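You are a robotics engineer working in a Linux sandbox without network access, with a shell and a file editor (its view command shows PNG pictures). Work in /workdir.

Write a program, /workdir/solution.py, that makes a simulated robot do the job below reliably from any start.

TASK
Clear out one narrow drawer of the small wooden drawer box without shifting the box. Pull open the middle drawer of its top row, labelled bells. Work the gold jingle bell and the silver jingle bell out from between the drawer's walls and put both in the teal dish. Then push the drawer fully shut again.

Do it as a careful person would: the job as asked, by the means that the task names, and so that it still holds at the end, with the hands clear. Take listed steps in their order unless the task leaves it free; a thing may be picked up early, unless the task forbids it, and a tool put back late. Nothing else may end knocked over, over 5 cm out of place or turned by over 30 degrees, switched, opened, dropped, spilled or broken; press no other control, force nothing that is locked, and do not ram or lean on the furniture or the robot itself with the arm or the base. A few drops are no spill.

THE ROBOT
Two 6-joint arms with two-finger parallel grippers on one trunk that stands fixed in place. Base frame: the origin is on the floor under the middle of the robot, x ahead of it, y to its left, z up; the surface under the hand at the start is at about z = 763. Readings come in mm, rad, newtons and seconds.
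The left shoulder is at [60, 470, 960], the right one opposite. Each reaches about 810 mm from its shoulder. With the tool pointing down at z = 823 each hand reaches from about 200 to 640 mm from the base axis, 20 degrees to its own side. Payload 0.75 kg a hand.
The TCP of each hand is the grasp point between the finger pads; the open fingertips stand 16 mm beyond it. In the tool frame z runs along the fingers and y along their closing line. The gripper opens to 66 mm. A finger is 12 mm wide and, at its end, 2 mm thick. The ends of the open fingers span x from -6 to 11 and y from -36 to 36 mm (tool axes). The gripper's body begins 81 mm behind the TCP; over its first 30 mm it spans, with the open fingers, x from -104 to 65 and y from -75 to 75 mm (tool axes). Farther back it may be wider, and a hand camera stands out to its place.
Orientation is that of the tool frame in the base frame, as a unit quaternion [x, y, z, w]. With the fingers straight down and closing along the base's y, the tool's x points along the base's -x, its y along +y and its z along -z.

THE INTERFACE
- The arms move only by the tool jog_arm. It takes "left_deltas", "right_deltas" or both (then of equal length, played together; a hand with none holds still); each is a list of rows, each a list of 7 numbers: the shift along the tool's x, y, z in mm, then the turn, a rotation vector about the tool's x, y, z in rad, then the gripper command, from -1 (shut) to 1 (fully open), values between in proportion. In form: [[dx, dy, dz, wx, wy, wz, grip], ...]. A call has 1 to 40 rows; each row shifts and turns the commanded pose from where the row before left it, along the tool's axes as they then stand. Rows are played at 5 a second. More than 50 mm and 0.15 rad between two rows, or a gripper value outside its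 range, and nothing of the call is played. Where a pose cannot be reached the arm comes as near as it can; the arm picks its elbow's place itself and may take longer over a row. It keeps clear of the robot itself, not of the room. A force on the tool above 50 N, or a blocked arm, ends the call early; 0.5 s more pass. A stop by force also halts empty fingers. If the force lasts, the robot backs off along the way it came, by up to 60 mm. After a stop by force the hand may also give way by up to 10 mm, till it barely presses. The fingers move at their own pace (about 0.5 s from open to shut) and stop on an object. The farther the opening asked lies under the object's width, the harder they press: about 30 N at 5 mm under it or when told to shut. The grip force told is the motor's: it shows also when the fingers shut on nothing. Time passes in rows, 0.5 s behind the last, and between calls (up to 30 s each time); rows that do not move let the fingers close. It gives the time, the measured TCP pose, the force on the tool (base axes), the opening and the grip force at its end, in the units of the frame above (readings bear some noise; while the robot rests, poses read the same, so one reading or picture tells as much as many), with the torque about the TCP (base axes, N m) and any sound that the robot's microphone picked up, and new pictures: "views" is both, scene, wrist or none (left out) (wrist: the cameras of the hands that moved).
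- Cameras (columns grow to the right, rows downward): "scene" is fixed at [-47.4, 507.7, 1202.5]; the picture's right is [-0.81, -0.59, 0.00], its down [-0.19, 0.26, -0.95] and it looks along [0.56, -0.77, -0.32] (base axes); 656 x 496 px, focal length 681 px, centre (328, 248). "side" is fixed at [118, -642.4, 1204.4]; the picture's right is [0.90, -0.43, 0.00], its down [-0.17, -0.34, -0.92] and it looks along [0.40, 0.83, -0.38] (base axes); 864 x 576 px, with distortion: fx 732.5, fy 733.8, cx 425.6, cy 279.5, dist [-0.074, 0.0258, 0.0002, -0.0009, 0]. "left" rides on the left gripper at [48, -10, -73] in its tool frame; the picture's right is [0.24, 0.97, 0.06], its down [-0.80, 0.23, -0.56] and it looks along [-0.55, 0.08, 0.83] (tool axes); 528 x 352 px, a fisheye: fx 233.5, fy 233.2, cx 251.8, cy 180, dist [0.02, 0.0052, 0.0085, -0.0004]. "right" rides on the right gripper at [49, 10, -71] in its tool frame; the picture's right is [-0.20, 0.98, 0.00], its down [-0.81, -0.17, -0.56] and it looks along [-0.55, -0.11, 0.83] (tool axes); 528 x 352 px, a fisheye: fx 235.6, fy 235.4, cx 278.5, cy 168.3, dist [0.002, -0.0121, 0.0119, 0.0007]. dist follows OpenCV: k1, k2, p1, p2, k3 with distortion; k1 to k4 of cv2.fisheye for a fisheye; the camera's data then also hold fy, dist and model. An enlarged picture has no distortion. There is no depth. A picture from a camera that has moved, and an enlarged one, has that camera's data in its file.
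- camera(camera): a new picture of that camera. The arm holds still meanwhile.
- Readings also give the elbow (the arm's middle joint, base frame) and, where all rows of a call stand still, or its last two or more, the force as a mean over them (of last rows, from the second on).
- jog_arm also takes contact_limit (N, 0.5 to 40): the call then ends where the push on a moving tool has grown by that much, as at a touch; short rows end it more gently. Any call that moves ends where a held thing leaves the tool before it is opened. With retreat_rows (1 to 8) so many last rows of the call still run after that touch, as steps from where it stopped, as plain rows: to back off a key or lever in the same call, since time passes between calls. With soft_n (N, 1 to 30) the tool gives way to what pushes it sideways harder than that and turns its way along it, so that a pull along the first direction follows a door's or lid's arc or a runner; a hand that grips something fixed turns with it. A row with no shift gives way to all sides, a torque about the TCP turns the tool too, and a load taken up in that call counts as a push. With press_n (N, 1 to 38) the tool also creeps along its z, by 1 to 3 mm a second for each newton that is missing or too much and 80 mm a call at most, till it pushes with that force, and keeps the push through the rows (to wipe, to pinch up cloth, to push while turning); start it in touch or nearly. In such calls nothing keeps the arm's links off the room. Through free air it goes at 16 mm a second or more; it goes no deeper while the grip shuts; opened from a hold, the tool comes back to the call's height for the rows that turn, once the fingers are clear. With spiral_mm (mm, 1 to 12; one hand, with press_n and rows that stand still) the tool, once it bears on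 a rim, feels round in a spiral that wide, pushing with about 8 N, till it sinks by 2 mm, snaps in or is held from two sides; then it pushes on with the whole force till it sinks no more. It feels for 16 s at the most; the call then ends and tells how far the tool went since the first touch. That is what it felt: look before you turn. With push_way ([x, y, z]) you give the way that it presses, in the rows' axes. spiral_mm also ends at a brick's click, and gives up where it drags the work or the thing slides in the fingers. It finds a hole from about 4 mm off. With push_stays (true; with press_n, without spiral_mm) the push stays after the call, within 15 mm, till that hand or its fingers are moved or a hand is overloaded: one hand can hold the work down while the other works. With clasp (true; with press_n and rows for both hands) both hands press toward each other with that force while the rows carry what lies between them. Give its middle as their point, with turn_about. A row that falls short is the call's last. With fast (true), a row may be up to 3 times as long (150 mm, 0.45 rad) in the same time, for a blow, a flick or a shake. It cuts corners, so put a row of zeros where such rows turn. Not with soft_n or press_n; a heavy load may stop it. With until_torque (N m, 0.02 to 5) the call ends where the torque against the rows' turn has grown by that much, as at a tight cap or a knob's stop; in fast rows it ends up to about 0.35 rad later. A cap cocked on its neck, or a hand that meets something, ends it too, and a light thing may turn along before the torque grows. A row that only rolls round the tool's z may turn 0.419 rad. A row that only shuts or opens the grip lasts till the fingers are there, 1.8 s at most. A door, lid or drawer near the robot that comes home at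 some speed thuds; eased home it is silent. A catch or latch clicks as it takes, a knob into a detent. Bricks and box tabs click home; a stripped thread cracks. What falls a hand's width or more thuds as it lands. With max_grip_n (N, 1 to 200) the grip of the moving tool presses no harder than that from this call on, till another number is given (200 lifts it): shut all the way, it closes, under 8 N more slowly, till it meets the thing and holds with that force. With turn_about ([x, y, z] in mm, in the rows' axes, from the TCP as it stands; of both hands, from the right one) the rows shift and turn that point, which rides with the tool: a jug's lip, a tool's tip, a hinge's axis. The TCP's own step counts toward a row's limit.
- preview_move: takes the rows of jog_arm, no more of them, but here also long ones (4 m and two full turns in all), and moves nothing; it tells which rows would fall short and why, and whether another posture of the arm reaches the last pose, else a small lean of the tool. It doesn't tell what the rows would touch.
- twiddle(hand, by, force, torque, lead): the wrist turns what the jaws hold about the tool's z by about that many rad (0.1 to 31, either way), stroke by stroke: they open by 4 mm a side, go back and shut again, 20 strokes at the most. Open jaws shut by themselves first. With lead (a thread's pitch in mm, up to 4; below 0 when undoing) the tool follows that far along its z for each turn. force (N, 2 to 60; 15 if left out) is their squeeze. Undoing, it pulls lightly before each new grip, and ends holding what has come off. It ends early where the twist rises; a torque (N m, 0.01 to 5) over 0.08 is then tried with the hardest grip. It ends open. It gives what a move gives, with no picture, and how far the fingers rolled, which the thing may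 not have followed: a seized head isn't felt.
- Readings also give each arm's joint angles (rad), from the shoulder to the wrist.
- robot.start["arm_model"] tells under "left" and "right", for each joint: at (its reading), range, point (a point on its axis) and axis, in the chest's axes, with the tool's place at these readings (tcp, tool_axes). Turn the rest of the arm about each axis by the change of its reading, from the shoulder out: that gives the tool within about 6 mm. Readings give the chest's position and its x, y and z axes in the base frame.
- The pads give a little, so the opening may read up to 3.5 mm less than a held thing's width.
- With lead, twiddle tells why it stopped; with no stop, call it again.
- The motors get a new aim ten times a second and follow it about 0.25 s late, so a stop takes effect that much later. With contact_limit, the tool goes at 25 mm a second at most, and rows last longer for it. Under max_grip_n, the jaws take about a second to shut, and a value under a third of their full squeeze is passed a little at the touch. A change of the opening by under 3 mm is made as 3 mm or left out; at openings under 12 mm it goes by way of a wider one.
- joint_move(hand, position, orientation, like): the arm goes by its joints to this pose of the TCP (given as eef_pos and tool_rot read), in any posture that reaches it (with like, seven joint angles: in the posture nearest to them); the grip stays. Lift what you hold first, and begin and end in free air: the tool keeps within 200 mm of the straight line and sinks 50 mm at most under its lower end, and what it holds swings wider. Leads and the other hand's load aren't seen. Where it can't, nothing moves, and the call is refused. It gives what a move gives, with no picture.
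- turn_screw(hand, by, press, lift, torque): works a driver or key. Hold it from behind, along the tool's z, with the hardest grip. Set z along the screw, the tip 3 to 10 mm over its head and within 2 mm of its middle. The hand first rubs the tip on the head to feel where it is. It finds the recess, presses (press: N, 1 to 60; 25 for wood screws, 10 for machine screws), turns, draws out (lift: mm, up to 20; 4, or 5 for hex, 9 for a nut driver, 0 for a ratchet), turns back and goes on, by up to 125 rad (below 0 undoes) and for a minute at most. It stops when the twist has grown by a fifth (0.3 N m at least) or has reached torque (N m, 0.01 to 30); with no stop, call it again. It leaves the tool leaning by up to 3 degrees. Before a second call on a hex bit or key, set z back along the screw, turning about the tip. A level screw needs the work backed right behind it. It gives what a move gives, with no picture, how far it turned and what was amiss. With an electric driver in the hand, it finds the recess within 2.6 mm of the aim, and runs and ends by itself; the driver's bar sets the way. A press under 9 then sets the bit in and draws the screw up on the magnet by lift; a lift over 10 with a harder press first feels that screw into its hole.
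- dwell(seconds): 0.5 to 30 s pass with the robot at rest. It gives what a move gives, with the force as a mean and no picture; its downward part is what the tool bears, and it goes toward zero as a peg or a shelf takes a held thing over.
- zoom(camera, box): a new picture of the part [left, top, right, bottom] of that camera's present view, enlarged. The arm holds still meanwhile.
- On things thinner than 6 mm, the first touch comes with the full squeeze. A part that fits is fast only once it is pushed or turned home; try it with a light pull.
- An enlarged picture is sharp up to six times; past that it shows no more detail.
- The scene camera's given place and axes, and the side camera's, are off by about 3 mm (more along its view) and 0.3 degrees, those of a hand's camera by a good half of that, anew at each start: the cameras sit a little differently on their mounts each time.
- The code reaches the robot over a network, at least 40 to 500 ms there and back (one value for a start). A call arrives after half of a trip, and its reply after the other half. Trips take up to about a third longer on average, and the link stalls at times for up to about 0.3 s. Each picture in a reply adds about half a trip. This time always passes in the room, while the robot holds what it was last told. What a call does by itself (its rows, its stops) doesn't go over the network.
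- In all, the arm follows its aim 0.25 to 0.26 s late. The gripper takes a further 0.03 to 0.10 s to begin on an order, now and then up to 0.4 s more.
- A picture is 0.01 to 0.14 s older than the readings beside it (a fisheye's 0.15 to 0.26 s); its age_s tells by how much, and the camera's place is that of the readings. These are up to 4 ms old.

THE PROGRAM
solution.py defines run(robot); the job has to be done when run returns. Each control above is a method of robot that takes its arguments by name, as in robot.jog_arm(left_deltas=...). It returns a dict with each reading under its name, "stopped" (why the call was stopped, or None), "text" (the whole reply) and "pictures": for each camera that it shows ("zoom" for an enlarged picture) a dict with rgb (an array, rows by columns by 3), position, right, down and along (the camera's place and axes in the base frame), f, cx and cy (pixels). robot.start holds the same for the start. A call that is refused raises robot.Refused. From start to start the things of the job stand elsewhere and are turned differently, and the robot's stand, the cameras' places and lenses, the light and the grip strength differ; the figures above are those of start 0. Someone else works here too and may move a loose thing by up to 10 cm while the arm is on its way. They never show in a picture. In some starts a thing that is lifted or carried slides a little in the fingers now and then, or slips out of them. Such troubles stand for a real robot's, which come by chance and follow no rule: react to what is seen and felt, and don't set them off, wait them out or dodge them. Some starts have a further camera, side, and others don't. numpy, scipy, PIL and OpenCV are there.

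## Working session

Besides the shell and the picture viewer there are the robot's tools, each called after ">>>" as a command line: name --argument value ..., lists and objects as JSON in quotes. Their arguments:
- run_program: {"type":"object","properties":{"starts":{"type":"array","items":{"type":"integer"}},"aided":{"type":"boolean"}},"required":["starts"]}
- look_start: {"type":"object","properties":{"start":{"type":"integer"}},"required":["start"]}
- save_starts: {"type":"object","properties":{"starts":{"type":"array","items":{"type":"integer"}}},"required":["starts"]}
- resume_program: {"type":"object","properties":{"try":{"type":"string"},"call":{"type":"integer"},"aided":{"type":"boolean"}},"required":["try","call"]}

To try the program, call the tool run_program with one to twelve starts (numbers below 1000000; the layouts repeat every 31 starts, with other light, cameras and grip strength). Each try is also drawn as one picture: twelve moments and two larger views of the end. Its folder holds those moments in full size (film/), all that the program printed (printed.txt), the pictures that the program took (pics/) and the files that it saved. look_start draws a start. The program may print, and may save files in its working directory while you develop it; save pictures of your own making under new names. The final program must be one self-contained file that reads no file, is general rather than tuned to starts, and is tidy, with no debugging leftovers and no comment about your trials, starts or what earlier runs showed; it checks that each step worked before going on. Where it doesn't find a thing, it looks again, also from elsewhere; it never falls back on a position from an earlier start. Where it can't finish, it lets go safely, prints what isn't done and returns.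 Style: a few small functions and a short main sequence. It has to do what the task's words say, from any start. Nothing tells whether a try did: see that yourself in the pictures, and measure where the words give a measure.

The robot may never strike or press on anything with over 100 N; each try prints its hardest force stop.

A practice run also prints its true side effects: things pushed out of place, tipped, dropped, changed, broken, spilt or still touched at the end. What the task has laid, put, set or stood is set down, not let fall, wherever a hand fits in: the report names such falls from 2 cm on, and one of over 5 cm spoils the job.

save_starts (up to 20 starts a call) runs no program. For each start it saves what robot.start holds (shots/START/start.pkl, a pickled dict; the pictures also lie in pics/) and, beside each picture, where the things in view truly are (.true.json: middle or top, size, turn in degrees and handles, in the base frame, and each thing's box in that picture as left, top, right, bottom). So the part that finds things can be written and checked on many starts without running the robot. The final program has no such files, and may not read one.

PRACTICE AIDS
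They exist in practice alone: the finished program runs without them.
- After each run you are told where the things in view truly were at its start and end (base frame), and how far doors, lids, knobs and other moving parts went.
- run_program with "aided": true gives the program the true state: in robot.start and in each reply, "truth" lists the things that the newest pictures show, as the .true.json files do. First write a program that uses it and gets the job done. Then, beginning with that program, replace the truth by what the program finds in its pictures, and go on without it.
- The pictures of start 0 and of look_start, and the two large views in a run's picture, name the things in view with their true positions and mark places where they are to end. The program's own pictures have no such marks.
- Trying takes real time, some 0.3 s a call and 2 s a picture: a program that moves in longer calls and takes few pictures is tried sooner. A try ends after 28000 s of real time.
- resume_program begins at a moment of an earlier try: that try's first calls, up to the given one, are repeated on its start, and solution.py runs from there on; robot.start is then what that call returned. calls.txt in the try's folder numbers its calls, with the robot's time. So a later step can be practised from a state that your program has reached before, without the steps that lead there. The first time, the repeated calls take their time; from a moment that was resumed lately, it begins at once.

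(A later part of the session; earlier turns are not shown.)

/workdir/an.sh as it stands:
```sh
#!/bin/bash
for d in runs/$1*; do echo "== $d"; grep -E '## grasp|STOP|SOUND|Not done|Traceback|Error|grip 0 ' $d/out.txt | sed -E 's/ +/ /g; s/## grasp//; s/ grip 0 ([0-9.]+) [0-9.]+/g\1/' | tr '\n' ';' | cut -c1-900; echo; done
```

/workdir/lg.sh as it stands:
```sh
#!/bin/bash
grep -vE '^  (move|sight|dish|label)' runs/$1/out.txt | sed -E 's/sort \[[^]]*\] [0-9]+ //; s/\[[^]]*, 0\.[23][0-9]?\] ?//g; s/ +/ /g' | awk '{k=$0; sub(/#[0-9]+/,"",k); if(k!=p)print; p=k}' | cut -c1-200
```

>>> run_program --starts '[2015,2017,2018,2021,2022,2028,2029,2030,2031,2033,2034,2037]'

```text
start 2015: the program ran to its end; ended at 332 s after 189 calls; force stops 0; side effects: none; picture: runs/019_start2015/film.png
truly, at the start (base frame, mm): bells drawer middle [592.0, 27.0, 847.0], slid to 0.0 (shut 0.0, open 95.0); sorting dish middle [423.0, -119.0, 775.0], turned -132.0 degrees; small drawer box middle [601.0, 27.0, 827.0], turned -88.0 degrees; small enamel dot middle [486.0, 212.0, 765.0], turned -85.0 degrees; buttons drawer middle [589.0, 120.0, 847.0], slid to 0.0 (shut 0.0, open 95.0); small enamel dot middle [498.0, 213.0, 765.0], turned -85.0 degrees; small enamel dot middle [509.0, 214.0, 765.0], turned -85.0 degrees; enamel dot backing film middle [506.0, 242.0, 763.0], turned -85.0 degrees; small enamel dot middle [521.0, 215.0, 765.0], turned -85.0 degrees; twine drawer middle [595.0, -66.0, 847.0], slid to 0.0 (shut 0.0, open 95.0); foam drawer middle [589.0, 120.0, 786.0], slid to 0.0 (shut 0.0, open 95.0); gems drawer middle [592.0, 27.0, 786.0], slid to 0.0 (shut 0.0, open 95.0); blue pulpboard tag middle [512.0, 345.0, 764.0], turned -54.0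 degrees; spare drawer middle [595.0, -66.0, 786.0], slid to 0.0 (shut 0.0, open 95.0); cream pulpboard tag middle [592.0, 381.0, 764.0], turned -148.0 degrees
truly, at the end (base frame, mm): bells drawer middle [591.0, 27.0, 847.0], slid to 0.0 (shut 0.0, open 95.0); jingle bell middle [421.0, -128.0, 776.0], turned -154.0 degrees; sorting dish middle [424.0, -115.0, 775.0], turned -131.0 degrees; jingle bell middle [442.0, -126.0, 776.0], turned 16.0 degrees; small drawer box middle [601.0, 27.0, 827.0], turned -88.0 degrees; blue pulpboard tag middle [512.0, 345.0, 764.0], turned -54.0 degrees; large enamel dot middle [481.0, 268.0, 765.0], turned -85.0 degrees; small enamel dot middle [482.0, 257.0, 765.0], turned -85.0 degrees; large enamel dot middle [492.0, 269.0, 765.0], turned -85.0 degrees; small enamel dot middle [483.0, 248.0, 765.0], turned -85.0 degrees; large enamel dot middle [504.0, 270.0, 765.0], turned -85.0 degrees; small enamel dot middle [484.0, 239.0, 765.0], turned -85.0 degrees; small enamel dot middle [494.0, 249.0, 765.0], turned -85.0 degrees; large enamel dot middle [515.0, 271.0, 765.0], turned -85.0 degrees; small enamel dot middle [485.0, 230.0, 765.0], turned -85.0 degrees; small enamel dot middle [486.0, 221.0, 765.0], turned -85.0 degrees
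truly, parts that move: bells drawer slides from 0 (shut) to 95 (open) mm: 0 at the start, 0 to 95 on the way, 0 at the end; buttons drawer slides from 0 (shut) to 95 (open) mm: 0 at the start, 0 to 0 on the way, 0 at the end; twine drawer slides from 0 (shut) to 95 (open) mm: 0 at the start, 0 to 0 on the way, 0 at the end; foam drawer slides from 0 (shut) to 95 (open) mm: 0 at the start, 0 to 0 on the way, 0 at the end; gems drawer slides from 0 (shut) to 95 (open) mm: 0 at the start, 0 to 0 on the way, 0 at the end; spare drawer slides from 0 (shut) to 95 (open) mm: 0 at the start, 0 to 0 on the way, 0 at the end; stamp press lid turns from 0 (shut) to 186 (open) degrees: -1.2 at the start, -1.2 to -1.2 on the way, -1.2 at the end

start 2017: the program ran to its end; ended at 352 s after 185 calls; force stops 0; side effects: none; picture: runs/019_start2017/film.png
truly, at the start (base frame, mm): bells drawer middle [543.0, 49.0, 842.0], slid to 0.0 (shut 0.0, open 95.0); sorting dish middle [376.0, -124.0, 770.0], turned -73.0 degrees; small drawer box middle [553.0, 50.0, 822.0], turned -85.0 degrees; buttons drawer middle [536.0, 142.0, 842.0], slid to 0.0 (shut 0.0, open 95.0); foam drawer middle [536.0, 142.0, 781.0], slid to 0.0 (shut 0.0, open 95.0); enamel dot backing film middle [449.0, 263.0, 758.0], turned -70.0 degrees; large enamel dot middle [418.0, 282.0, 760.0], turned -70.0 degrees; gems drawer middle [543.0, 49.0, 781.0], slid to 0.0 (shut 0.0, open 95.0); large enamel dot middle [429.0, 286.0, 760.0], turned -70.0 degrees; large enamel dot middle [440.0, 290.0, 760.0], turned -70.0 degrees; large enamel dot middle [450.0, 294.0, 760.0], turned -70.0 degrees; twine drawer middle [551.0, -43.0, 842.0], slid to 0.0 (shut 0.0, open 95.0);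 blue pulpboard tag middle [443.0, 349.0, 758.0], turned -111.0 degrees; spare drawer middle [551.0, -43.0, 781.0], slid to 0.0 (shut 0.0, open 95.0); press crank middle [717.0, 209.0, 890.0], turned to 0.0 degrees (shut 0.0, open 1080.0); cream pulpboard tag middle [404.0, 425.0, 758.0], turned -47.0 degrees
truly, at the end (base frame, mm): bells drawer middle [543.0, 47.0, 842.0], slid to 0.0 (shut 0.0, open 95.0); jingle bell middle [376.0, -109.0, 770.0], turned -108.0 degrees; sorting dish middle [376.0, -123.0, 770.0], turned -73.0 degrees; jingle bell middle [393.0, -139.0, 770.0], turned -178.0 degrees; small drawer box middle [553.0, 48.0, 822.0], turned -85.0 degrees; cream pulpboard tag middle [404.0, 425.0, 758.0], turned -47.0 degrees; blue pulpboard tag middle [443.0, 349.0, 758.0], turned -111.0 degrees; large enamel dot middle [418.0, 282.0, 760.0], turned -70.0 degrees; large enamel dot middle [429.0, 286.0, 760.0], turned -70.0 degrees; small enamel dot middle [422.0, 272.0, 760.0], turned -70.0 degrees; large enamel dot middle [440.0, 290.0, 760.0], turned -70.0 degrees; small enamel dot middle [433.0, 276.0, 760.0], turned -70.0 degrees; large enamel dot middle [450.0, 294.0, 760.0], turned -70.0 degrees; small enamel dot middle [425.0, 263.0, 760.0], turned -70.0 degrees; small enamel dot middle [443.0, 280.0, 760.0], turned -70.0 degrees; small enamel dot middle [436.0, 267.0, 760.0], turned -70.0 degrees
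truly, parts that move: bells drawer slides from 0 (shut) to 95 (open) mm: 0 at the start, 0 to 95 on the way, 0 at the end; buttons drawer slides from 0 (shut) to 95 (open) mm: 0 at the start, 0 to 0.1 on the way, 0.1 at the end; foam drawer slides from 0 (shut) to 95 (open) mm: 0 at the start, 0 to 0.1 on the way, 0 at the end; gems drawer slides from 0 (shut) to 95 (open) mm: 0 at the start, 0 to 0 on the way, 0 at the end; twine drawer slides from 0 (shut) to 95 (open) mm: 0 at the start, 0 to 0 on the way, 0 at the end; spare drawer slides from 0 (shut) to 95 (open) mm: 0 at the start, 0 to 0 on the way, 0 at the end; press crank turns from 0 (shut) to 1080 (open) degrees: 0 at the start, 0 to 0 on the way, 0 at the end; pull tab slides from 0 (shut) to 12 (open) mm: 0 at the start, 0 to 0 on the way, 0 at the end

start 2018: the program ran to its end; ended at 371 s after 202 calls; force stops 0; side effects: none; picture: runs/019_start2018/film.png
truly, at the start (base frame, mm): bells drawer middle [571.0, -10.0, 844.0], slid to 0.0 (shut 0.0, open 95.0); sorting dish middle [381.0, -120.0, 773.0], turned -62.0 degrees; small drawer box middle [581.0, -11.0, 823.0], turned -92.0 degrees; buttons drawer middle [575.0, 83.0, 844.0], slid to 0.0 (shut 0.0, open 95.0); blue pulpboard tag middle [512.0, 277.0, 760.0], turned -93.0 degrees; foam drawer middle [575.0, 83.0, 783.0], slid to 0.0 (shut 0.0, open 95.0); twine drawer middle [568.0, -104.0, 844.0], slid to 0.0 (shut 0.0, open 95.0); enamel dot backing film middle [615.0, 186.0, 759.0], turned -93.0 degrees; gems drawer middle [571.0, -10.0, 783.0], slid to 0.0 (shut 0.0, open 95.0); spare drawer middle [568.0, -104.0, 783.0], slid to 0.0 (shut 0.0, open 95.0); cream pulpboard tag middle [601.0, 383.0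, 760.0], turned -107.0 degrees; press crank middle [770.0, 174.0, 892.0], turned to 0.0 degrees (shut 0.0, open 1080.0); ink pad lid middle [666.0, -311.0, 772.0], turned -76.0 degrees; cocoa card middle [573.0, -463.0, 767.0], turned -90.0 degrees
truly, at the end (base frame, mm): bells drawer middle [571.0, -10.0, 844.0], slid to 0.0 (shut 0.0, open 95.0); jingle bell middle [366.0, -124.0, 773.0], turned -23.0 degrees; sorting dish middle [381.0, -120.0, 773.0], turned -62.0 degrees; jingle bell middle [391.0, -118.0, 773.0], turned 50.0 degrees; small drawer box middle [581.0, -11.0, 823.0], turned -92.0 degrees; blue pulpboard tag middle [512.0, 277.0, 760.0], turned -93.0 degrees; cocoa card middle [573.0, -463.0, 767.0], turned -90.0 degrees; cream pulpboard tag middle [601.0, 383.0, 760.0], turned -107.0 degrees; pull tab middle [594.0, -541.0, 767.0], slid to 0.0 (shut 0.0, open 12.0)
truly, parts that move: bells drawer slides from 0 (shut) to 95 (open) mm: 0 at the start, 0 to 94.5 on the way, 0 at the end; buttons drawer slides from 0 (shut) to 95 (open) mm: 0 at the start, 0 to 0 on the way, 0 at the end; foam drawer slides from 0 (shut) to 95 (open) mm: 0 at the start, 0 to 0 on the way, 0 at the end; twine drawer slides from 0 (shut) to 95 (open) mm: 0 at the start, 0 to 0 on the way, 0 at the end; gems drawer slides from 0 (shut) to 95 (open) mm: 0 at the start, 0 to 0 on the way, 0 at the end; spare drawer slides from 0 (shut) to 95 (open) mm: 0 at the start, 0 to 0 on the way, 0 at the end; press crank turns from 0 (shut) to 1080 (open) degrees: 0 at the start, 0 to 0 on the way, 0 at the end; pull tab slides from 0 (shut) to 12 (open) mm: 0 at the start, 0 to 0 on the way, 0 at the end

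start 2021: the program ran to its end; ended at 333 s after 173 calls; force stops 0; side effects: none; picture: runs/019_start2021/film.png
truly, at the start (base frame, mm): bells drawer middle [526.0, -70.0, 842.0], slid to 0.0 (shut 0.0, open 95.0); sorting dish middle [336.0, -168.0, 771.0], turned -59.0 degrees; small drawer box middle [536.0, -71.0, 822.0], turned -95.0 degrees; buttons drawer middle [535.0, 23.0, 842.0], slid to 0.0 (shut 0.0, open 95.0); foam drawer middle [535.0, 23.0, 781.0], slid to 0.0 (shut 0.0, open 95.0); gems drawer middle [526.0, -70.0, 781.0], slid to 0.0 (shut 0.0, open 95.0); enamel dot backing film middle [488.0, 172.0, 758.0], turned -107.0 degrees; twine drawer middle [517.0, -163.0, 842.0], slid to 0.0 (shut 0.0, open 95.0); spare drawer middle [517.0, -163.0, 781.0], slid to 0.0 (shut 0.0, open 95.0); blue pulpboard tag middle [526.0, 253.0, 759.0], turned -56.0 degrees; cream pulpboard tag middle [461.0, 320.0, 759.0], turned -104.0 degrees; press crank middle [752.0, 25.0, 891.0], turned to 0.0 degrees (shut 0.0, open 1080.0)
truly, at the end (base frame, mm): bells drawer middle [526.0, -70.0, 842.0], slid to 0.0 (shut 0.0, open 95.0); jingle bell middle [342.0, -178.0, 771.0], turned 16.0 degrees; sorting dish middle [336.0, -168.0, 771.0], turned -59.0 degrees; jingle bell middle [324.0, -155.0, 771.0], turned 59.0 degrees; small drawer box middle [535.0, -71.0, 822.0], turned -95.0 degrees; cream pulpboard tag middle [461.0, 320.0, 759.0], turned -104.0 degrees; cocoa card middle [502.0, -522.0, 766.0], turned -93.0 degrees; twine spool middle [496.0, -144.0, 845.0], turned -95.0 degrees; twine drawer middle [518.0, -163.0, 842.0], slid to 0.1 (shut 0.0, open 95.0); pull tab middle [519.0, -600.0, 766.0], slid to -0.0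 (shut 0.0, open 12.0); large enamel dot middle [474.0, 205.0, 760.0], turned -107.0 degrees; blue pulpboard tag middle [526.0, 253.0, 759.0], turned -56.0 degrees; large enamel dot middle [485.0, 202.0, 760.0], turned -107.0 degrees; ink pad lid middle [604.0, -375.0, 771.0], turned -79.0 degrees; small enamel dot middle [466.0, 177.0, 760.0], turned -107.0 degrees; glass craft mat middle [574.0, -540.0, 761.0], turned -95.0 degrees
truly, parts that move: bells drawer slides from 0 (shut) to 95 (open) mm: 0 at the start, 0 to 95 on the way, 0 at the end; buttons drawer slides from 0 (shut) to 95 (open) mm: 0 at the start, 0 to 0.1 on the way, 0.1 at the end; foam drawer slides from 0 (shut) to 95 (open) mm: 0 at the start, 0 to 0 on the way, 0 at the end; gems drawer slides from 0 (shut) to 95 (open) mm: 0 at the start, 0 to 0 on the way, 0 at the end; twine drawer slides from 0 (shut) to 95 (open) mm: 0 at the start, 0 to 0.1 on the way, 0.1 at the end; spare drawer slides from 0 (shut) to 95 (open) mm: 0 at the start, 0 to 0 on the way, 0 at the end; press crank turns from 0 (shut) to 1080 (open) degrees: 0 at the start, 0 to 0 on the way, 0 at the end; pull tab slides from 0 (shut) to 12 (open) mm: -0 at the start, -0 to -0 on the way, -0 at the end

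start 2022: the program ran to its end; ended at 352 s after 186 calls; force stops 0; side effects: none; picture: runs/019_start2022/film.png
truly, at the start (base frame, mm): bells drawer middle [589.0, 25.0, 850.0], slid to 0.0 (shut 0.0, open 95.0); sorting dish middle [402.0, -106.0, 778.0], turned 109.0 degrees; small drawer box middle [599.0, 25.0, 829.0], turned -92.0 degrees; buttons drawer middle [592.0, 118.0, 850.0], slid to 0.0 (shut 0.0, open 95.0); twine drawer middle [586.0, -68.0, 850.0], slid to 0.0 (shut 0.0, open 95.0); small enamel dot middle [543.0, 232.0, 768.0], turned -124.0 degrees; small enamel dot middle [553.0, 225.0, 768.0], turned -124.0 degrees; foam drawer middle [592.0, 118.0, 789.0], slid to 0.0 (shut 0.0, open 95.0); enamel dot backing film middle [578.0, 242.0, 766.0], turned -124.0 degrees; spare drawer middle [586.0, -68.0, 789.0], slid to 0.0 (shut 0.0, open 95.0); gems drawer middle [589.0, 25.0, 789.0], slid to 0.0 (shut 0.0, open 95.0); cream pulpboard tag middle [522.0, 370.0, 766.0], turned -90.0 degrees
truly, at the end (base frame, mm): bells drawer middle [588.0, 24.0, 850.0], slid to 0.2 (shut 0.0, open 95.0); jingle bell middle [401.0, -91.0, 778.0], turned -19.0 degrees; sorting dish middle [402.0, -106.0, 778.0], turned 109.0 degrees; jingle bell middle [414.0, -119.0, 778.0], turned 85.0 degrees; small drawer box middle [598.0, 24.0, 829.0], turned -91.0 degrees; cream pulpboard tag middle [522.0, 370.0, 766.0], turned -90.0 degrees; cocoa card middle [596.0, -428.0, 773.0], turned -90.0 degrees; small enamel dot middle [543.0, 232.0, 768.0], turned -124.0 degrees; small enamel dot middle [553.0, 225.0, 768.0], turned -124.0 degrees; blue pulpboard tag middle [604.0, 334.0, 766.0], turned -102.0 degrees; pull tab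 middle [617.0, -505.0, 773.0], slid to -0.0 (shut 0.0, open 12.0); enamel dot backing film middle [578.0, 242.0, 766.0], turned -124.0 degrees; clear stamp block middle [601.0, -575.0, 779.0], turned -91.0 degrees
truly, parts that move: bells drawer slides from 0 (shut) to 95 (open) mm: 0 at the start, 0 to 93.3 on the way, 0.2 at the end; buttons drawer slides from 0 (shut) to 95 (open) mm: 0 at the start, 0 to 0 on the way, 0 at the end; twine drawer slides from 0 (shut) to 95 (open) mm: 0 at the start, 0 to 0 on the way, 0 at the end; foam drawer slides from 0 (shut) to 95 (open) mm: 0 at the start, 0 to 0.1 on the way, 0.1 at the end; spare drawer slides from 0 (shut) to 95 (open) mm: 0 at the start, 0 to 0 on the way, 0 at the end; gems drawer slides from 0 (shut) to 95 (open) mm: 0 at the start, 0 to 0 on the way, 0 at the end; pull tab slides from 0 (shut) to 12 (open) mm: -0 at the start, -0 to -0 on the way, -0 at the end; press crank turns from 0 (shut) to 1080 (open) degrees: 0 at the start, 0 to 0 on the way, 0 at the end

start 2028: the program ran to its end; ended at 354 s after 194 calls; force stops 0; side effects: none; picture: runs/019_start2028/film.png
truly, at the start (base frame, mm): bells drawer middle [550.0, 31.0, 839.0], slid to 0.0 (shut 0.0, open 95.0); sorting dish middle [370.0, -140.0, 767.0], turned 50.0 degrees; small drawer box middle [560.0, 32.0, 818.0], turned -85.0 degrees; buttons drawer middle [542.0, 124.0, 839.0], slid to 0.0 (shut 0.0, open 95.0); foam drawer middle [542.0, 124.0, 778.0], slid to 0.0 (shut 0.0, open 95.0); enamel dot backing film middle [541.0, 245.0, 755.0], turned -136.0 degrees; gems drawer middle [550.0, 31.0, 778.0], slid to 0.0 (shut 0.0, open 95.0); blue pulpboard tag middle [516.0, 359.0, 755.0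], turned -62.0 degrees; twine drawer middle [558.0, -62.0, 839.0], slid to 0.0 (shut 0.0, open 95.0); cream pulpboard tag middle [522.0, 431.0, 755.0], turned -103.0 degrees; spare drawer middle [558.0, -62.0, 778.0], slid to 0.0 (shut 0.0, open 95.0); press crank middle [780.0, 248.0, 887.0], turned to 0.0 degrees (shut 0.0, open 1080.0)
truly, at the end (base frame, mm): bells drawer middle [550.0, 31.0, 839.0], slid to 0.0 (shut 0.0, open 95.0); jingle bell middle [363.0, -156.0, 766.0], turned 134.0 degrees; sorting dish middle [370.0, -140.0, 767.0], turned 50.0 degrees; jingle bell middle [387.0, -136.0, 766.0], turned 19.0 degrees; small drawer box middle [560.0, 32.0, 818.0], turned -85.0 degrees; cream pulpboard tag middle [522.0, 431.0, 755.0], turned -103.0 degrees; blue pulpboard tag middle [516.0, 359.0, 755.0], turned -62.0 degrees; enamel dot backing film middle [541.0, 245.0, 755.0], turned -136.0 degrees; cocoa card middle [607.0, -418.0, 762.0], turned -83.0 degrees; buttons drawer middle [542.0, 124.0, 839.0], slid to 0.0 (shut 0.0, open 95.0)
truly, parts that move: bells drawer slides from 0 (shut) to 95 (open) mm: 0 at the start, 0 to 94.9 on the way, 0 at the end; buttons drawer slides from 0 (shut) to 95 (open) mm: 0 at the start, 0 to 0 on the way, 0 at the end; foam drawer slides from 0 (shut) to 95 (open) mm: 0 at the start, 0 to 0 on the way, 0 at the end; gems drawer slides from 0 (shut) to 95 (open) mm: 0 at the start, 0 to 0 on the way, 0 at the end; twine drawer slides from 0 (shut) to 95 (open) mm: 0 at the start, 0 to 0 on the way, 0 at the end; spare drawer slides from 0 (shut) to 95 (open) mm: 0 at the start, 0 to 0 on the way, 0 at the end; press crank turns from 0 (shut) to 1080 (open) degrees: 0 at the start, 0 to 0 on the way, 0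 at the end; stamp press lid turns from 0 (shut) to 186 (open) degrees: -1.2 at the start, -1.2 to -1.2 on the way, -1.2 at the end

start 2029: the program ran to its end; ended at 354 s after 193 calls; force stops 0; side effects: none; picture: runs/019_start2029/film.png
truly, at the start (base frame, mm): bells drawer middle [532.0, 25.0, 839.0], slid to 0.0 (shut 0.0, open 95.0); sorting dish middle [375.0, -101.0, 768.0], turned -163.0 degrees; small drawer box middle [542.0, 25.0, 818.0], turned -90.0 degrees; buttons drawer middle [532.0, 118.0, 839.0], slid to 0.0 (shut 0.0, open 95.0); twine drawer middle [533.0, -68.0, 839.0], slid to 0.0 (shut 0.0, open 95.0); large enamel dot middle [424.0, 262.0, 757.0], turned -89.0 degrees; enamel dot backing film middle [447.0, 234.0, 755.0], turned -89.0 degrees; large enamel dot middle [436.0, 262.0, 757.0], turned -89.0 degrees; large enamel dot middle [447.0, 262.0, 757.0], turned -89.0 degrees; large enamel dot middle [459.0, 263.0, 757.0], turned -89.0 degrees; foam drawer middle [532.0, 118.0, 778.0], slid to 0.0 (shut 0.0, open 95.0); spare drawer middle [533.0, -68.0, 778.0], slid to 0.0 (shut 0.0, open 95.0); blue pulpboard tag middle [469.0, 333.0, 755.0], turned -88.0 degrees; gems drawer middle [532.0, 25.0, 778.0], slid to 0.0 (shut 0.0, open 95.0); cream pulpboard tag middle [478.0, 419.0, 755.0], turned -50.0 degrees; ink pad lid middle [640.0, -271.0, 767.0], turned -73.0 degrees
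truly, at the end (base frame, mm): bells drawer middle [532.0, 25.0, 839.0], slid to 0.2 (shut 0.0, open 95.0); jingle bell middle [378.0, -85.0, 767.0], turned 138.0 degrees; sorting dish middle [374.0, -100.0, 768.0], turned -162.0 degrees; jingle bell middle [388.0, -113.0, 767.0], turned -29.0 degrees; small drawer box middle [542.0, 25.0, 818.0], turned -90.0 degrees; cream pulpboard tag middle [478.0, 419.0, 755.0], turned -50.0 degrees; blue pulpboard tag middle [469.0, 333.0, 755.0], turned -88.0 degrees; large enamel dot middle [424.0, 262.0, 757.0], turned -89.0 degrees; large enamel dot middle [436.0, 262.0, 757.0], turned -89.0 degrees; small enamel dot middle [424.0, 251.0, 757.0], turned -89.0 degrees; small enamel dot middle [424.0, 242.0, 757.0], turned -89.0 degrees; small enamel dot middle [436.0, 251.0, 757.0], turned -89.0 degrees; large enamel dot middle [447.0, 262.0, 757.0], turned -89.0 degrees; small enamel dot middle [425.0, 233.0, 757.0], turned -89.0 degrees; small enamel dot middle [436.0, 242.0, 757.0], turned -89.0 degrees; small enamel dot middle [447.0, 251.0, 757.0], turned -89.0 degrees
truly, parts that move: bells drawer slides from 0 (shut) to 95 (open) mm: 0 at the start, 0 to 95 on the way, 0.2 at the end; buttons drawer slides from 0 (shut) to 95 (open) mm: 0 at the start, 0 to 0 on the way, 0 at the end; twine drawer slides from 0 (shut) to 95 (open) mm: 0 at the start, 0 to 0 on the way, 0 at the end; foam drawer slides from 0 (shut) to 95 (open) mm: 0 at the start, 0 to 0 on the way, 0 at the end; spare drawer slides from 0 (shut) to 95 (open) mm: 0 at the start, 0 to 0 on the way, 0 at the end; gems drawer slides from 0 (shut) to 95 (open) mm: 0 at the start, 0 to 0 on the way, 0 at the end; pull tab slides from 0 (shut) to 12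 (open) mm: 0 at the start, 0 to 0 on the way, 0 at the end; stamp press lid turns from 0 (shut) to 186 (open) degrees: -1.2 at the start, -1.2 to -1.2 on the way, -1.2 at the end

start 2030: the program ran to its end; ended at 331 s after 181 calls; force stops 0; side effects: none; picture: runs/019_start2030/film.png
truly, at the start (base frame, mm): bells drawer middle [558.0, 21.0, 835.0], slid to 0.0 (shut 0.0, open 95.0); sorting dish middle [370.0, -92.0, 764.0], turned -140.0 degrees; small drawer box middle [568.0, 21.0, 814.0], turned -89.0 degrees; buttons drawer middle [557.0, 114.0, 835.0], slid to 0.0 (shut 0.0, open 95.0); enamel dot backing film middle [496.0, 227.0, 751.0], turned -88.0 degrees; twine drawer middle [559.0, -72.0, 835.0], slid to 0.0 (shut 0.0, open 95.0); foam drawer middle [557.0, 114.0, 774.0], slid to 0.0 (shut 0.0, open 95.0); gems drawer middle [558.0, 21.0, 774.0], slid to 0.0 (shut 0.0, open 95.0); spare drawer middle [559.0, -72.0, 774.0], slid to 0.0 (shut 0.0, open 95.0); blue pulpboard tag middle [569.0, 320.0, 751.0], turned -27.0 degrees
truly, at the end (base frame, mm): bells drawer middle [556.0, 19.0, 835.0], slid to 0.0 (shut 0.0, open 95.0); jingle bell middle [374.0, -110.0, 764.0], turned -117.0 degrees; sorting dish middle [370.0, -92.0, 764.0], turned -140.0 degrees; jingle bell middle [387.0, -96.0, 764.0], turned 53.0 degrees; small drawer box middle [565.0, 19.0, 814.0], turned -90.0 degrees; large enamel dot middle [472.0, 254.0, 753.0], turned -88.0 degrees; large enamel dot middle [484.0, 255.0, 753.0], turned -88.0 degrees; large enamel dot middle [495.0, 255.0, 753.0], turned -88.0 degrees; large enamel dot middle [507.0, 255.0, 753.0], turned -88.0 degrees; enamel dot backing film middle [496.0, 227.0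, 751.0], turned -88.0 degrees; cocoa card middle [581.0, -431.0, 758.0], turned -87.0 degrees; cream pulpboard tag middle [568.0, 393.0, 751.0], turned -100.0 degrees; blue pulpboard tag middle [569.0, 320.0, 751.0], turned -27.0 degrees; pull tab middle [605.0, -508.0, 758.0], slid to 0.0 (shut 0.0, open 12.0); clear stamp block middle [592.0, -578.0, 764.0], turned -89.0 degrees
truly, parts that move: bells drawer slides from 0 (shut) to 95 (open) mm: 0 at the start, 0 to 95 on the way, 0 at the end; buttons drawer slides from 0 (shut) to 95 (open) mm: 0 at the start, 0 to 0 on the way, 0 at the end; twine drawer slides from 0 (shut) to 95 (open) mm: 0 at the start, 0 to 0 on the way, 0 at the end; foam drawer slides from 0 (shut) to 95 (open) mm: 0 at the start, 0 to 0 on the way, 0 at the end; gems drawer slides from 0 (shut) to 95 (open) mm: 0 at the start, 0 to 0 on the way, 0 at the end; spare drawer slides from 0 (shut) to 95 (open) mm: 0 at the start, 0 to 0 on the way, 0 at the end; pull tab slides from 0 (shut) to 12 (open) mm: 0 at the start, 0 to 0 on the way, 0 at the end; stamp press lid turns from 0 (shut) to 186 (open) degrees: -1.2 at the start, -1.2 to -1.2 on the way, -1.2 at the end

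start 2031: the program ran to its end; ended at 908 s after 504 calls; force stops 0; side effects: none; picture: runs/019_start2031/film.png
truly, at the start (base frame, mm): bells drawer middle [551.0, -2.0, 835.0], slid to 0.0 (shut 0.0, open 95.0); sorting dish middle [361.0, -135.0, 764.0], turned -8.0 degrees; small drawer box middle [560.0, -2.0, 814.0], turned -93.0 degrees; buttons drawer middle [555.0, 91.0, 835.0], slid to 0.0 (shut 0.0, open 95.0); twine drawer middle [546.0, -95.0, 835.0], slid to 0.0 (shut 0.0, open 95.0); foam drawer middle [555.0, 91.0, 774.0], slid to 0.0 (shut 0.0, open 95.0); enamel dot backing film middle [516.0, 212.0, 751.0], turned -133.0 degrees; spare drawer middle [546.0, -95.0, 774.0], slid to 0.0 (shut 0.0, open 95.0); gems drawer middle [551.0, -2.0, 774.0], slid to 0.0 (shut 0.0, open 95.0); cream pulpboard tag middle [486.0, 353.0, 751.0], turned -123.0 degrees; blue pulpboard tag middle [557.0, 296.0, 751.0], turned -141.0 degrees; ink pad lid middle [642.0, -304.0, 763.0], turned -76.0 degrees; cocoa card middle [546.0, -455.0, 758.0], turned -91.0 degrees
truly, at the end (base frame, mm): bells drawer middle [520.0, 2.0, 835.0], slid to 12.5 (shut 0.0, open 95.0); jingle bell middle [375.0, -128.0, 764.0], turned -155.0 degrees; sorting dish middle [361.0, -135.0, 764.0], turned -8.0 degrees; jingle bell middle [364.0, -154.0, 764.0], turned 108.0 degrees; small drawer box middle [543.0, 2.0, 814.0], turned -89.0 degrees; cream pulpboard tag middle [486.0, 353.0, 751.0], turned -123.0 degrees; cocoa card middle [546.0, -455.0, 758.0], turned -91.0 degrees; pull tab middle [566.0, -533.0, 758.0], slid to 0.0 (shut 0.0, open 12.0); clear stamp block middle [548.0, -602.0, 764.0], turned -92.0 degrees; blue pulpboard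 tag middle [557.0, 296.0, 751.0], turned -141.0 degrees; enamel dot backing film middle [516.0, 212.0, 751.0], turned -133.0 degrees; glass craft mat middle [619.0, -470.0, 754.0], turned -93.0 degrees
truly, parts that move: bells drawer slides from 0 (shut) to 95 (open) mm: 0 at the start, 0 to 85.2 on the way, 12.5 at the end; buttons drawer slides from 0 (shut) to 95 (open) mm: 0 at the start, 0 to 0 on the way, 0 at the end; twine drawer slides from 0 (shut) to 95 (open) mm: 0 at the start, 0 to 0 on the way, 0 at the end; foam drawer slides from 0 (shut) to 95 (open) mm: 0 at the start, 0 to 0 on the way, 0 at the end; spare drawer slides from 0 (shut) to 95 (open) mm: 0 at the start, 0 to 0 on the way, 0 at the end; gems drawer slides from 0 (shut) to 95 (open) mm: 0 at the start, 0 to 0 on the way, 0 at the end; pull tab slides from 0 (shut) to 12 (open) mm: -0 at the start, -0 to -0 on the way, 0 at the end; press crank turns from 0 (shut) to 1080 (open) degrees: 0 at the start, 0 to 0 on the way, 0 at the end

start 2033: the program ran to its end; ended at 662 s after 304 calls; force stops 3, the hardest at 50 N; side effects: glass mat was pushed out of place; gems was pushed out of place; gems was pushed out of place; tag joy was pushed out of place; tag kraft was pushed out of place; organiser was pushed out of place; picture: runs/019_start2033/film.png
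truly, at the start (base frame, mm): bells drawer middle [583.0, 62.0, 854.0], slid to 0.0 (shut 0.0, open 95.0); sorting dish middle [412.0, -82.0, 782.0], turned -153.0 degrees; small drawer box middle [593.0, 63.0, 833.0], turned -89.0 degrees; twine drawer middle [584.0, -31.0, 854.0], slid to 0.0 (shut 0.0, open 95.0); buttons drawer middle [582.0, 156.0, 854.0], slid to 0.0 (shut 0.0, open 95.0); spare drawer middle [584.0, -31.0, 793.0], slid to 0.0 (shut 0.0, open 95.0); enamel dot backing film middle [518.0, 276.0, 770.0], turned -82.0 degrees; foam drawer middle [582.0, 156.0, 793.0], slid to 0.0 (shut 0.0, open 95.0); large enamel dot middle [514.0, 304.0, 772.0], turned -82.0 degrees; gems drawer middle [583.0, 62.0, 793.0], slid to 0.0 (shut 0.0, open 95.0); large enamel dot middle [526.0, 305.0, 772.0], turned -82.0 degrees; blue pulpboard tag middle [558.0, 348.0, 770.0], turned -95.0 degrees
truly, at the end (base frame, mm): bells drawer middle [384.0, -185.0, 856.0], slid to 90.6 (shut 0.0, open 95.0); jingle bell middle [399.0, -101.0, 782.0], turned 83.0 degrees; sorting dish middle [395.0, -82.0, 782.0], turned -166.0 degrees; jingle bell middle [333.0, -336.0, 778.0], turned -36.0 degrees; small drawer box middle [466.0, -243.0, 837.0], turned -125.0 degrees; twine drawer middle [404.0, -313.0, 860.0], slid to 0.5 (shut 0.0, open 95.0); spare drawer middle [405.0, -315.0, 799.0], slid to 0.0 (shut 0.0, open 95.0); gems drawer middle [459.0, -239.0, 797.0], slid to 0.0 (shut 0.0, open 95.0); cream pulpboard tag middle [512.0, 452.0, 770.0], turned -68.0 degrees; large enamel dot middle [492.0, 300.0, 772.0], turned -82.0 degrees; button middle [433.0, -141.0, 842.0], turned -121.0 degrees; large enamel dot middle [503.0, 302.0, 772.0], turned -82.0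 degrees; large enamel dot middle [514.0, 304.0, 772.0], turned -82.0 degrees; large enamel dot middle [526.0, 305.0, 772.0], turned -82.0 degrees; buttons drawer middle [456.0, -122.0, 854.0], slid to 67.3 (shut 0.0, open 95.0); enamel dot backing film middle [518.0, 276.0, 770.0], turned -82.0 degrees
truly, parts that move: bells drawer slides from 0 (shut) to 95 (open) mm: 0 at the start, 0 to 95 on the way, 90.6 at the end; twine drawer slides from 0 (shut) to 95 (open) mm: 0 at the start, 0 to 0.6 on the way, 0.5 at the end; buttons drawer slides from 0 (shut) to 95 (open) mm: 0 at the start, 0 to 84.2 on the way, 67.3 at the end; spare drawer slides from 0 (shut) to 95 (open) mm: 0 at the start, 0 to 0 on the way, 0 at the end; foam drawer slides from 0 (shut) to 95 (open) mm: 0 at the start, 0 to 2.6 on the way, 2 at the end; gems drawer slides from 0 (shut) to 95 (open) mm: 0 at the start, 0 to 0 on the way, 0 at the end; pull tab slides from 0 (shut) to 12 (open) mm: 0 at the start, 0 to 0 on the way, 0 at the end; stamp press lid turns from 0 (shut) to 186 (open) degrees: -1.2 at the start, -1.2 to -1.2 on the way, -1.2 at the end

start 2034: the program ran to its end; ended at 372 s after 186 calls; force stops 0; side effects: none; picture: runs/019_start2034/film.png
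truly, at the start (base frame, mm): bells drawer middle [565.0, 70.0, 842.0], slid to 0.0 (shut 0.0, open 95.0); sorting dish middle [378.0, -54.0, 771.0], turned 105.0 degrees; small drawer box middle [575.0, 71.0, 821.0], turned -88.0 degrees; buttons drawer middle [562.0, 164.0, 842.0], slid to 0.0 (shut 0.0, open 95.0); twine drawer middle [569.0, -23.0, 842.0], slid to 0.0 (shut 0.0, open 95.0); enamel dot backing film middle [473.0, 281.0, 758.0], turned -107.0 degrees; foam drawer middle [562.0, 164.0, 781.0], slid to 0.0 (shut 0.0, open 95.0); spare drawer middle [569.0, -23.0, 781.0], slid to 0.0 (shut 0.0, open 95.0); gems drawer middle [565.0, 70.0, 781.0], slid to 0.0 (shut 0.0, open 95.0)
truly, at the end (base frame, mm): bells drawer middle [564.0, 69.0, 842.0], slid to 0.0 (shut 0.0, open 95.0); jingle bell middle [367.0, -61.0, 771.0], turned -18.0 degrees; sorting dish middle [377.0, -53.0, 771.0], turned 105.0 degrees; jingle bell middle [394.0, -56.0, 771.0], turned -5.0 degrees; small drawer box middle [573.0, 69.0, 821.0], turned -88.0 degrees; large enamel dot middle [460.0, 314.0, 760.0], turned -107.0 degrees; small enamel dot middle [457.0, 303.0, 760.0], turned -107.0 degrees; small enamel dot middle [454.0, 295.0, 760.0], turned -107.0 degrees; small enamel dot middle [451.0, 286.0, 760.0], turned -107.0 degrees; small enamel dot middle [449.0, 277.0, 760.0], turned -107.0 degrees; large enamel dot middle [471.0, 310.0, 760.0], turned -107.0 degrees; small enamel dot middle [446.0, 269.0, 760.0], turned -107.0 degrees; small enamel dot middle [468.0, 300.0, 760.0], turned -107.0 degrees; small enamel dot middle [465.0, 291.0, 760.0], turned -107.0 degrees; small enamel dot middle [444.0, 260.0, 760.0], turned -107.0 degrees; small enamel dot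 middle [462.0, 283.0, 760.0], turned -107.0 degrees
truly, parts that move: bells drawer slides from 0 (shut) to 95 (open) mm: 0 at the start, 0 to 95 on the way, 0 at the end; buttons drawer slides from 0 (shut) to 95 (open) mm: 0 at the start, 0 to 0 on the way, 0 at the end; twine drawer slides from 0 (shut) to 95 (open) mm: 0 at the start, 0 to 0 on the way, 0 at the end; foam drawer slides from 0 (shut) to 95 (open) mm: 0 at the start, 0 to 0 on the way, 0 at the end; spare drawer slides from 0 (shut) to 95 (open) mm: 0 at the start, 0 to 0 on the way, 0 at the end; gems drawer slides from 0 (shut) to 95 (open) mm: 0 at the start, 0 to 0 on the way, 0 at the end; stamp press lid turns from 0 (shut) to 186 (open) degrees: -1.2 at the start, -1.2 to -1.2 on the way, -1.2 at the end; press crank turns from 0 (shut) to 1080 (open) degrees: 0 at the start, 0 to 0 on the way, 0 at the end

start 2037: the program ran to its end; ended at 470 s after 221 calls; force stops 0; side effects: none; picture: runs/019_start2037/film.png
truly, at the start (base frame, mm): bells drawer middle [545.0, 24.0, 840.0], slid to 0.0 (shut 0.0, open 95.0); sorting dish middle [381.0, -106.0, 769.0], turned 94.0 degrees; small drawer box middle [555.0, 24.0, 819.0], turned -91.0 degrees; buttons drawer middle [547.0, 118.0, 840.0], slid to 0.0 (shut 0.0, open 95.0); enamel dot backing film middle [494.0, 232.0, 756.0], turned -91.0 degrees; twine drawer middle [543.0, -69.0, 840.0], slid to 0.0 (shut 0.0, open 95.0); foam drawer middle [547.0, 118.0, 779.0], slid to 0.0 (shut 0.0, open 95.0); spare drawer middle [543.0, -69.0, 779.0], slid to 0.0 (shut 0.0, open 95.0); gems drawer middle [545.0, 24.0, 779.0], slid to 0.0 (shut 0.0, open 95.0); blue pulpboard tag middle [576.0, 324.0,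 756.0], turned -116.0 degrees; cream pulpboard tag middle [541.0, 414.0, 756.0], turned -89.0 degrees; press crank middle [750.0, 218.0, 888.0], turned to 0.0 degrees (shut 0.0, open 1080.0); ink pad lid middle [646.0, -274.0, 768.0], turned -75.0 degrees; cocoa card middle [556.0, -428.0, 763.0], turned -89.0 degrees
truly, at the end (base frame, mm): bells drawer middle [543.0, 28.0, 840.0], slid to 0.0 (shut 0.0, open 95.0); jingle bell middle [382.0, -121.0, 768.0], turned -86.0 degrees; sorting dish middle [377.0, -105.0, 769.0], turned 94.0 degrees; jingle bell middle [369.0, -80.0, 767.0], turned 49.0 degrees; small drawer box middle [553.0, 27.0, 819.0], turned -93.0 degrees; large enamel dot middle [471.0, 260.0, 758.0], turned -91.0 degrees; small enamel dot middle [471.0, 249.0, 757.0], turned -91.0 degrees; large enamel dot middle [483.0, 260.0, 758.0], turned -91.0 degrees; cream pulpboard tag middle [541.0, 414.0, 756.0], turned -89.0 degrees; small enamel dot middle [471.0, 240.0, 757.0], turned -91.0 degrees; small enamel dot middle [483.0, 249.0, 757.0], turned -91.0 degrees; large enamel dot middle [494.0, 260.0, 758.0], turned -91.0 degrees; small enamel dot middle [471.0, 231.0, 757.0], turned -91.0 degrees; small enamel dot middle [471.0, 222.0, 757.0], turned -91.0 degrees; large enamel dot middle [506.0, 260.0, 758.0], turned -91.0 degrees; cocoa card middle [556.0, -428.0, 763.0], turned -89.0 degrees
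truly, parts that move: bells drawer slides from 0 (shut) to 95 (open) mm: 0 at the start, 0 to 95 on the way, 0 at the end; buttons drawer slides from 0 (shut) to 95 (open) mm: 0 at the start, 0 to 0.1 on the way, 0.1 at the end; twine drawer slides from 0 (shut) to 95 (open) mm: 0 at the start, 0 to 0 on the way, 0 at the end; foam drawer slides from 0 (shut) to 95 (open) mm: 0 at the start, 0 to 0.1 on the way, 0 at the end; spare drawer slides from 0 (shut) to 95 (open) mm: 0 at the start, 0 to 0 on the way, 0 at the end; gems drawer slides from 0 (shut) to 95 (open) mm: 0 at the start, 0 to 0 on the way, 0 at the end; press crank turns from 0 (shut) to 1080 (open) degrees: 0 at the start, 0 to 0 on the way, 0 at the end; pull tab slides from 0 (shut) to 12 (open) mm: 0 at the start, 0 to 0 on the way, 0 at the end
```

```bash
cd /workdir && ./an.sh 019
```

```text
== runs/019_start2015
g15.0; left [-63.8 6.6 -7. 9. ] merit -2.9;g16.2; left [-24.4 -17.1 -7. 9. ] merit -3.6;g15.9;g15.0;

== runs/019_start2017
g15.1; left [-37.2 -3.9 -7. 8.5] merit -0.5;g15.1; right [-64.9 19.5 -7. 8.5] merit -3.8;g14.8;g15.1;

== runs/019_start2018
g15.1; left [-43.5 -24. -7. 9.1] merit -1.2;g16.5; right [-39.6 -0.8 -7. 9.1] merit -1.2;g16.2; right [-63.9 17.4 -7. 9. ] merit -3.3;g16.0;g15.1;SOUND heard thud;

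== runs/019_start2021
g15.0; right [-60.6 23.4 -7. 8.9] merit -1.9;g15.4; right [-32.5 -25.8 -7. 8.9] merit -2.1;g15.4;g15.0;

== runs/019_start2022
g14.9; left [-42.3 -15.4 -7. 8.8] merit -1.0;g16.1; right [-60.4 16.1 -7. 8.8] merit -5.2;g15.4;g14.9;

== runs/019_start2028
g14.8; right [-49.7 -14.6 -7. 8.2] merit -2.0;g14.8; left [-64.1 28.6 -7. 8.2] merit -5.4;g14.8;g14.8;

== runs/019_start2029
g15.1; right [-47.7 15.4 -7. 8. ] merit -0.8;g14.4; right [-31.5 -9.6 -7. 7.8] merit -1.7;g14.0;g15.1;

== runs/019_start2030
g14.8; left [-31.8 -3.9 -7. 8.8] merit -0.9;g16.1; left [-72.6 -16.4 -7. 9. ] merit -3.2;g15.8;g15.0;

== runs/019_start2031
g15.0;g15.0;g15.0;g15.0;g15.0;g15.0; right [-44.7 25.2 -7. 9. ] merit -2.2;g16.3;g15.0;g15.0;g15.0; right [-18.4 -21.6 -7. 9.1] merit -5.9;g15.6;g15.0;g15.0;g15.0;Not done: the drawer is not fully shut;

== runs/019_start2033
g15.0; left [-30.4 -29.6 -7. 8.8] merit -2.9;g15.0;SOUND heard thud;STOP stopped in row 4 (left hand): the held thing left the tool; the commanded pose is now the measured one; left [-58.9 31.1 -7. 8.5] merit -5.7;g15.3; left [ -8.6 91.2 -78. 7. ] merit -7.5;g10.8;STOP stopped in row 8 (left hand): the force on the tool passed its limit at 50 N (the readings are from after the stop); the commanded pose is now the measured one;STOP stopped in row 3 (left hand): the force on the tool passed its limit at 50 N (the readings are from after the stop); the commanded pose is now the measured one;STOP stopped in row 3 (left hand): the force on the tool passed its limit at 50 N (the readings are from after the stop); the commanded pose is now the measured one;Not done: the drawer's label does not show;Not done: the drawer's label does not show;

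== runs/019_start2034
g15.2; left [-48.4 -24.9 -7. 9. ] merit -1.0;g16.4; left [-18. -14.2 -7. 9. ] merit -2.7;g16.0;g15.2;

== runs/019_start2037
g15.0; left [-39.4 -11.6 -7. 7.9] merit -0.6;g14.0;STOP t: 212.6;g15.0; left [-64.7 11.5 -7. 7.8] merit -1.9;g14.0;g15.0;
```

```bash
cd /workdir; ./lg.sh 019_start2033 | cut -c1-180
```

```text
 find 102 [520.8 76.1 844.4]
 grip 0 15.0 32.9
 grip 36 36.0 0.0
 bells near [-113. -141. -73.5] 
 bells near [-28.9 0. -7. ] [-58.54, 30.75, -7.0, 8.5, 1.3] [-30.41, -29.62, -7.0, 8.75, 1.12] [20.84, -46.38, -7.0, 9.38, 0.44] 
 plan left [-58.5 30.8 -7. 8.5] merit -5.3 [-3. 2.2 47.2 4.5 0. 10.2 0. 0. 0. ] room -0.1
 plan left [-30.4 -29.6 -7. 8.8] merit -2.9 [ 17.6 -1.9 -139.1 3.6 0. 12.7 0. 0. 0. ] room 4.4
 plan right [-58.5 30.8 -7. 8.5] merit -6.8 [ 27. 25.9 130.8 3.1 0. 12.3 0. 0. 0. ] room -0.3
 plan right [-30.4 -29.6 -7. 8.8] merit -20.7 [ 27.4 10.6 154. 2.7 0. 11.9 0. 0. 0. ] room -6.1
 plan left [-113. -141. -73.5 8.5] merit -1.8 [ 29.2 12.2 -26.4 4.5 0. 10.2 -0.4 -14. 0.8] room 6.3
 plan left [-113. -141. -73.5 8.8] merit -1.2 [ 27.6 16.1 144.2 3.6 0. 12.7 10. -9.8 1. ] room 8.6
 plan right [-113. -141. -73.5 8.5] merit -0.5 [ 21.6 -24.5 -132.1 3.1 0. 12.3 14. -1.1 0.8] room 9.2
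## grasp left [-30.4 -29.6 -7. 8.8] merit -2.9
 grip 0 15.0 33.8
 plan left [-113. -141. -73.5 8.8] merit -1.2 [ 27.6 16.1 144.2 3.6 0. 12.7 10. -9.8 1. ] room 8.6
 plan left [-119. -147. -73.5 8.8] merit -1.9 [ 27.5 11.6 158.9 3.6 0. 12.7 10.3 -7.8 1.1] room 4.8
 plan left [-111. -143. -73.5 8.8] merit -1.2 [ 28.5 16.1 143. 3.6 0. 12.7 9.6 -10.2 1. ] room 8.6
SOUND heard thud
STOP stopped in row 4 (left hand): the held thing left the tool; the commanded pose is now the measured one
 grip 23.0 23.4 0.1
 bells near [-112. -143. -73.5] 
 bells near [-28.8 0. -7. ] [-85.77, -56.5, -7.0, 7.88, 0.47] [-58.9, 31.12, -7.0, 8.5, 1.31] [20.23, -46.88, -7.0, 8.75, 0.46]
 plan left [-58.9 31.1 -7. 8.5] merit -5.7 [-3. 1.4 47.1 5.2 0. 10.1 0. 0. 0. ] room -0.2
 plan right [-58.9 31.1 -7. 8.5] merit -7.0 [ 27.1 25.9 129.9 3. 0. 12.5 0. 0. 0. ] room -0.3
 plan left [-112. -143. -73.5 8.5] merit -1.8 [ 30.3 13.2 -30.6 5.2 0. 10.1 1. -13.9 0.8] room 6.5
 plan right [-112. -143. -73.5 8.5] merit -0.5 [ 17.8 -27.2 -124.8 3. 0. 12.5 13.5 -3.8 0.8] room 9.5
## grasp left [-58.9 31.1 -7. 8.5] merit -5.7
 grip 0 15.3 33.0
 plan left [-112. -143. -73.5 8.5] merit -1.8 [ 30. 12.3 -29. 5.2 0. 10.1 0.9 -13.5 0.8] room 6.8
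 grip 22.5 22.2 0.2
 bells near [-114. -141. -73.5] [-108.0, -157.75, -73.5, 8.5, 1.47] 
 bells near [-29.3 0. -7. ] [19.96, -46.62, -7.0, 8.38, 0.46] [20.96, -33.0, -7.0, 7.12, 0.4]
 bells near [-55. 0. -78.] [-123.0, -68.5, -78.0, 7.0, 0.42] [-100.75, -1.12, -78.0, 8.75, 0.46] [-99.25, -66.12, -78.0, 7.0, 0.41] 
 bells near [ -55. -115. -78.] [-106.75, -159.62, -78.0, 8.75, 1.42] [-16.75, -170.88, -78.0, 9.88, 0.42] [3.38, -89.25, -78.0, 7.12, 0.56] 
 bells near [-170. 0. -78.] 
 bells near [-170. -115. -78.] [-104.88, -158.88, -78.0, 8.88, 1.47]
 bells near [-55. 115. -78.] [-123.12, 46.25, -78.0, 7.0, 0.44] [-28.62, 178.62, -78.0, 7.62, 0.41] [-14.38, 179.88, -78.0, 7.0, 0.61] [-9.12, 57.62, -78.0, 7.25, 0.45] [-8.62, 91.
 plan left [ -8.6 91.2 -78. 7. ] merit -7.5 [ 18.9 9.2 -37.1 4.1 0. 11.3 0. 0. 0. ] room -1.6
 plan right [ -8.6 91.2 -78. 7. ] merit -99.0 [ 45.4 -11.1 -165.1 4.5 0. 17.1 0. 0. 0. ] room -6.9
 plan left [-114. -141. -73.5 7. ] merit -0.5 [ 23.7 7.1 -26.1 4.1 0. 11.3 -14. 0.5 0.1] room 6.1
## grasp left [ -8.6 91.2 -78. 7. ] merit -7.5
 grip 0 10.8 32.5
STOP stopped in row 8 (left hand): the force on the tool passed its limit at 50 N (the readings are from after the stop); the commanded pose is now the measured one
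 plan left [-114. -141. -73.5 7. ] merit -0.5 [ 23.5 6.9 -26.2 4.1 0. 11.3 -14.1 0.3 0.1] room 6.2
 plan left [-129. -142. -73.5 7. ] merit -0.1 [ 20.8 3.8 -21.1 4.1 0. 11.3 -13.2 4.6 0. ] room 8.2
STOP stopped in row 3 (left hand): the force on the tool passed its limit at 50 N (the readings are from after the stop); the commanded pose is now the measured one
 plan left [-119. -137. -73.5 7. ] merit -2.2 [ 21.8 5.8 -27.9 4.1 0. 11.3 -8.8 -2.5 0.6] room 4.3
 plan left [-128. -142. -73.5 7. ] merit -0.1 [ 20.9 4.3 -21.9 4.1 0. 11.3 -13.2 4.6 0. ] room 8.1
STOP stopped in row 3 (left hand): the force on the tool passed its limit at 50 N (the readings are from after the stop); the commanded pose is now the measured one
 grip 19.5 19.2 0.1
 bells near [-129. -142. -73.5] [-125.62, -161.25, -73.5, 8.5, 1.45] [-88.12, -117.12, -73.5, 7.12, 0.4]
Not done: the drawer's label does not show
 grip 66.0 65.7 0.0
Not done: the drawer's label does not show
 grip 66.0 65.7 0.1
```

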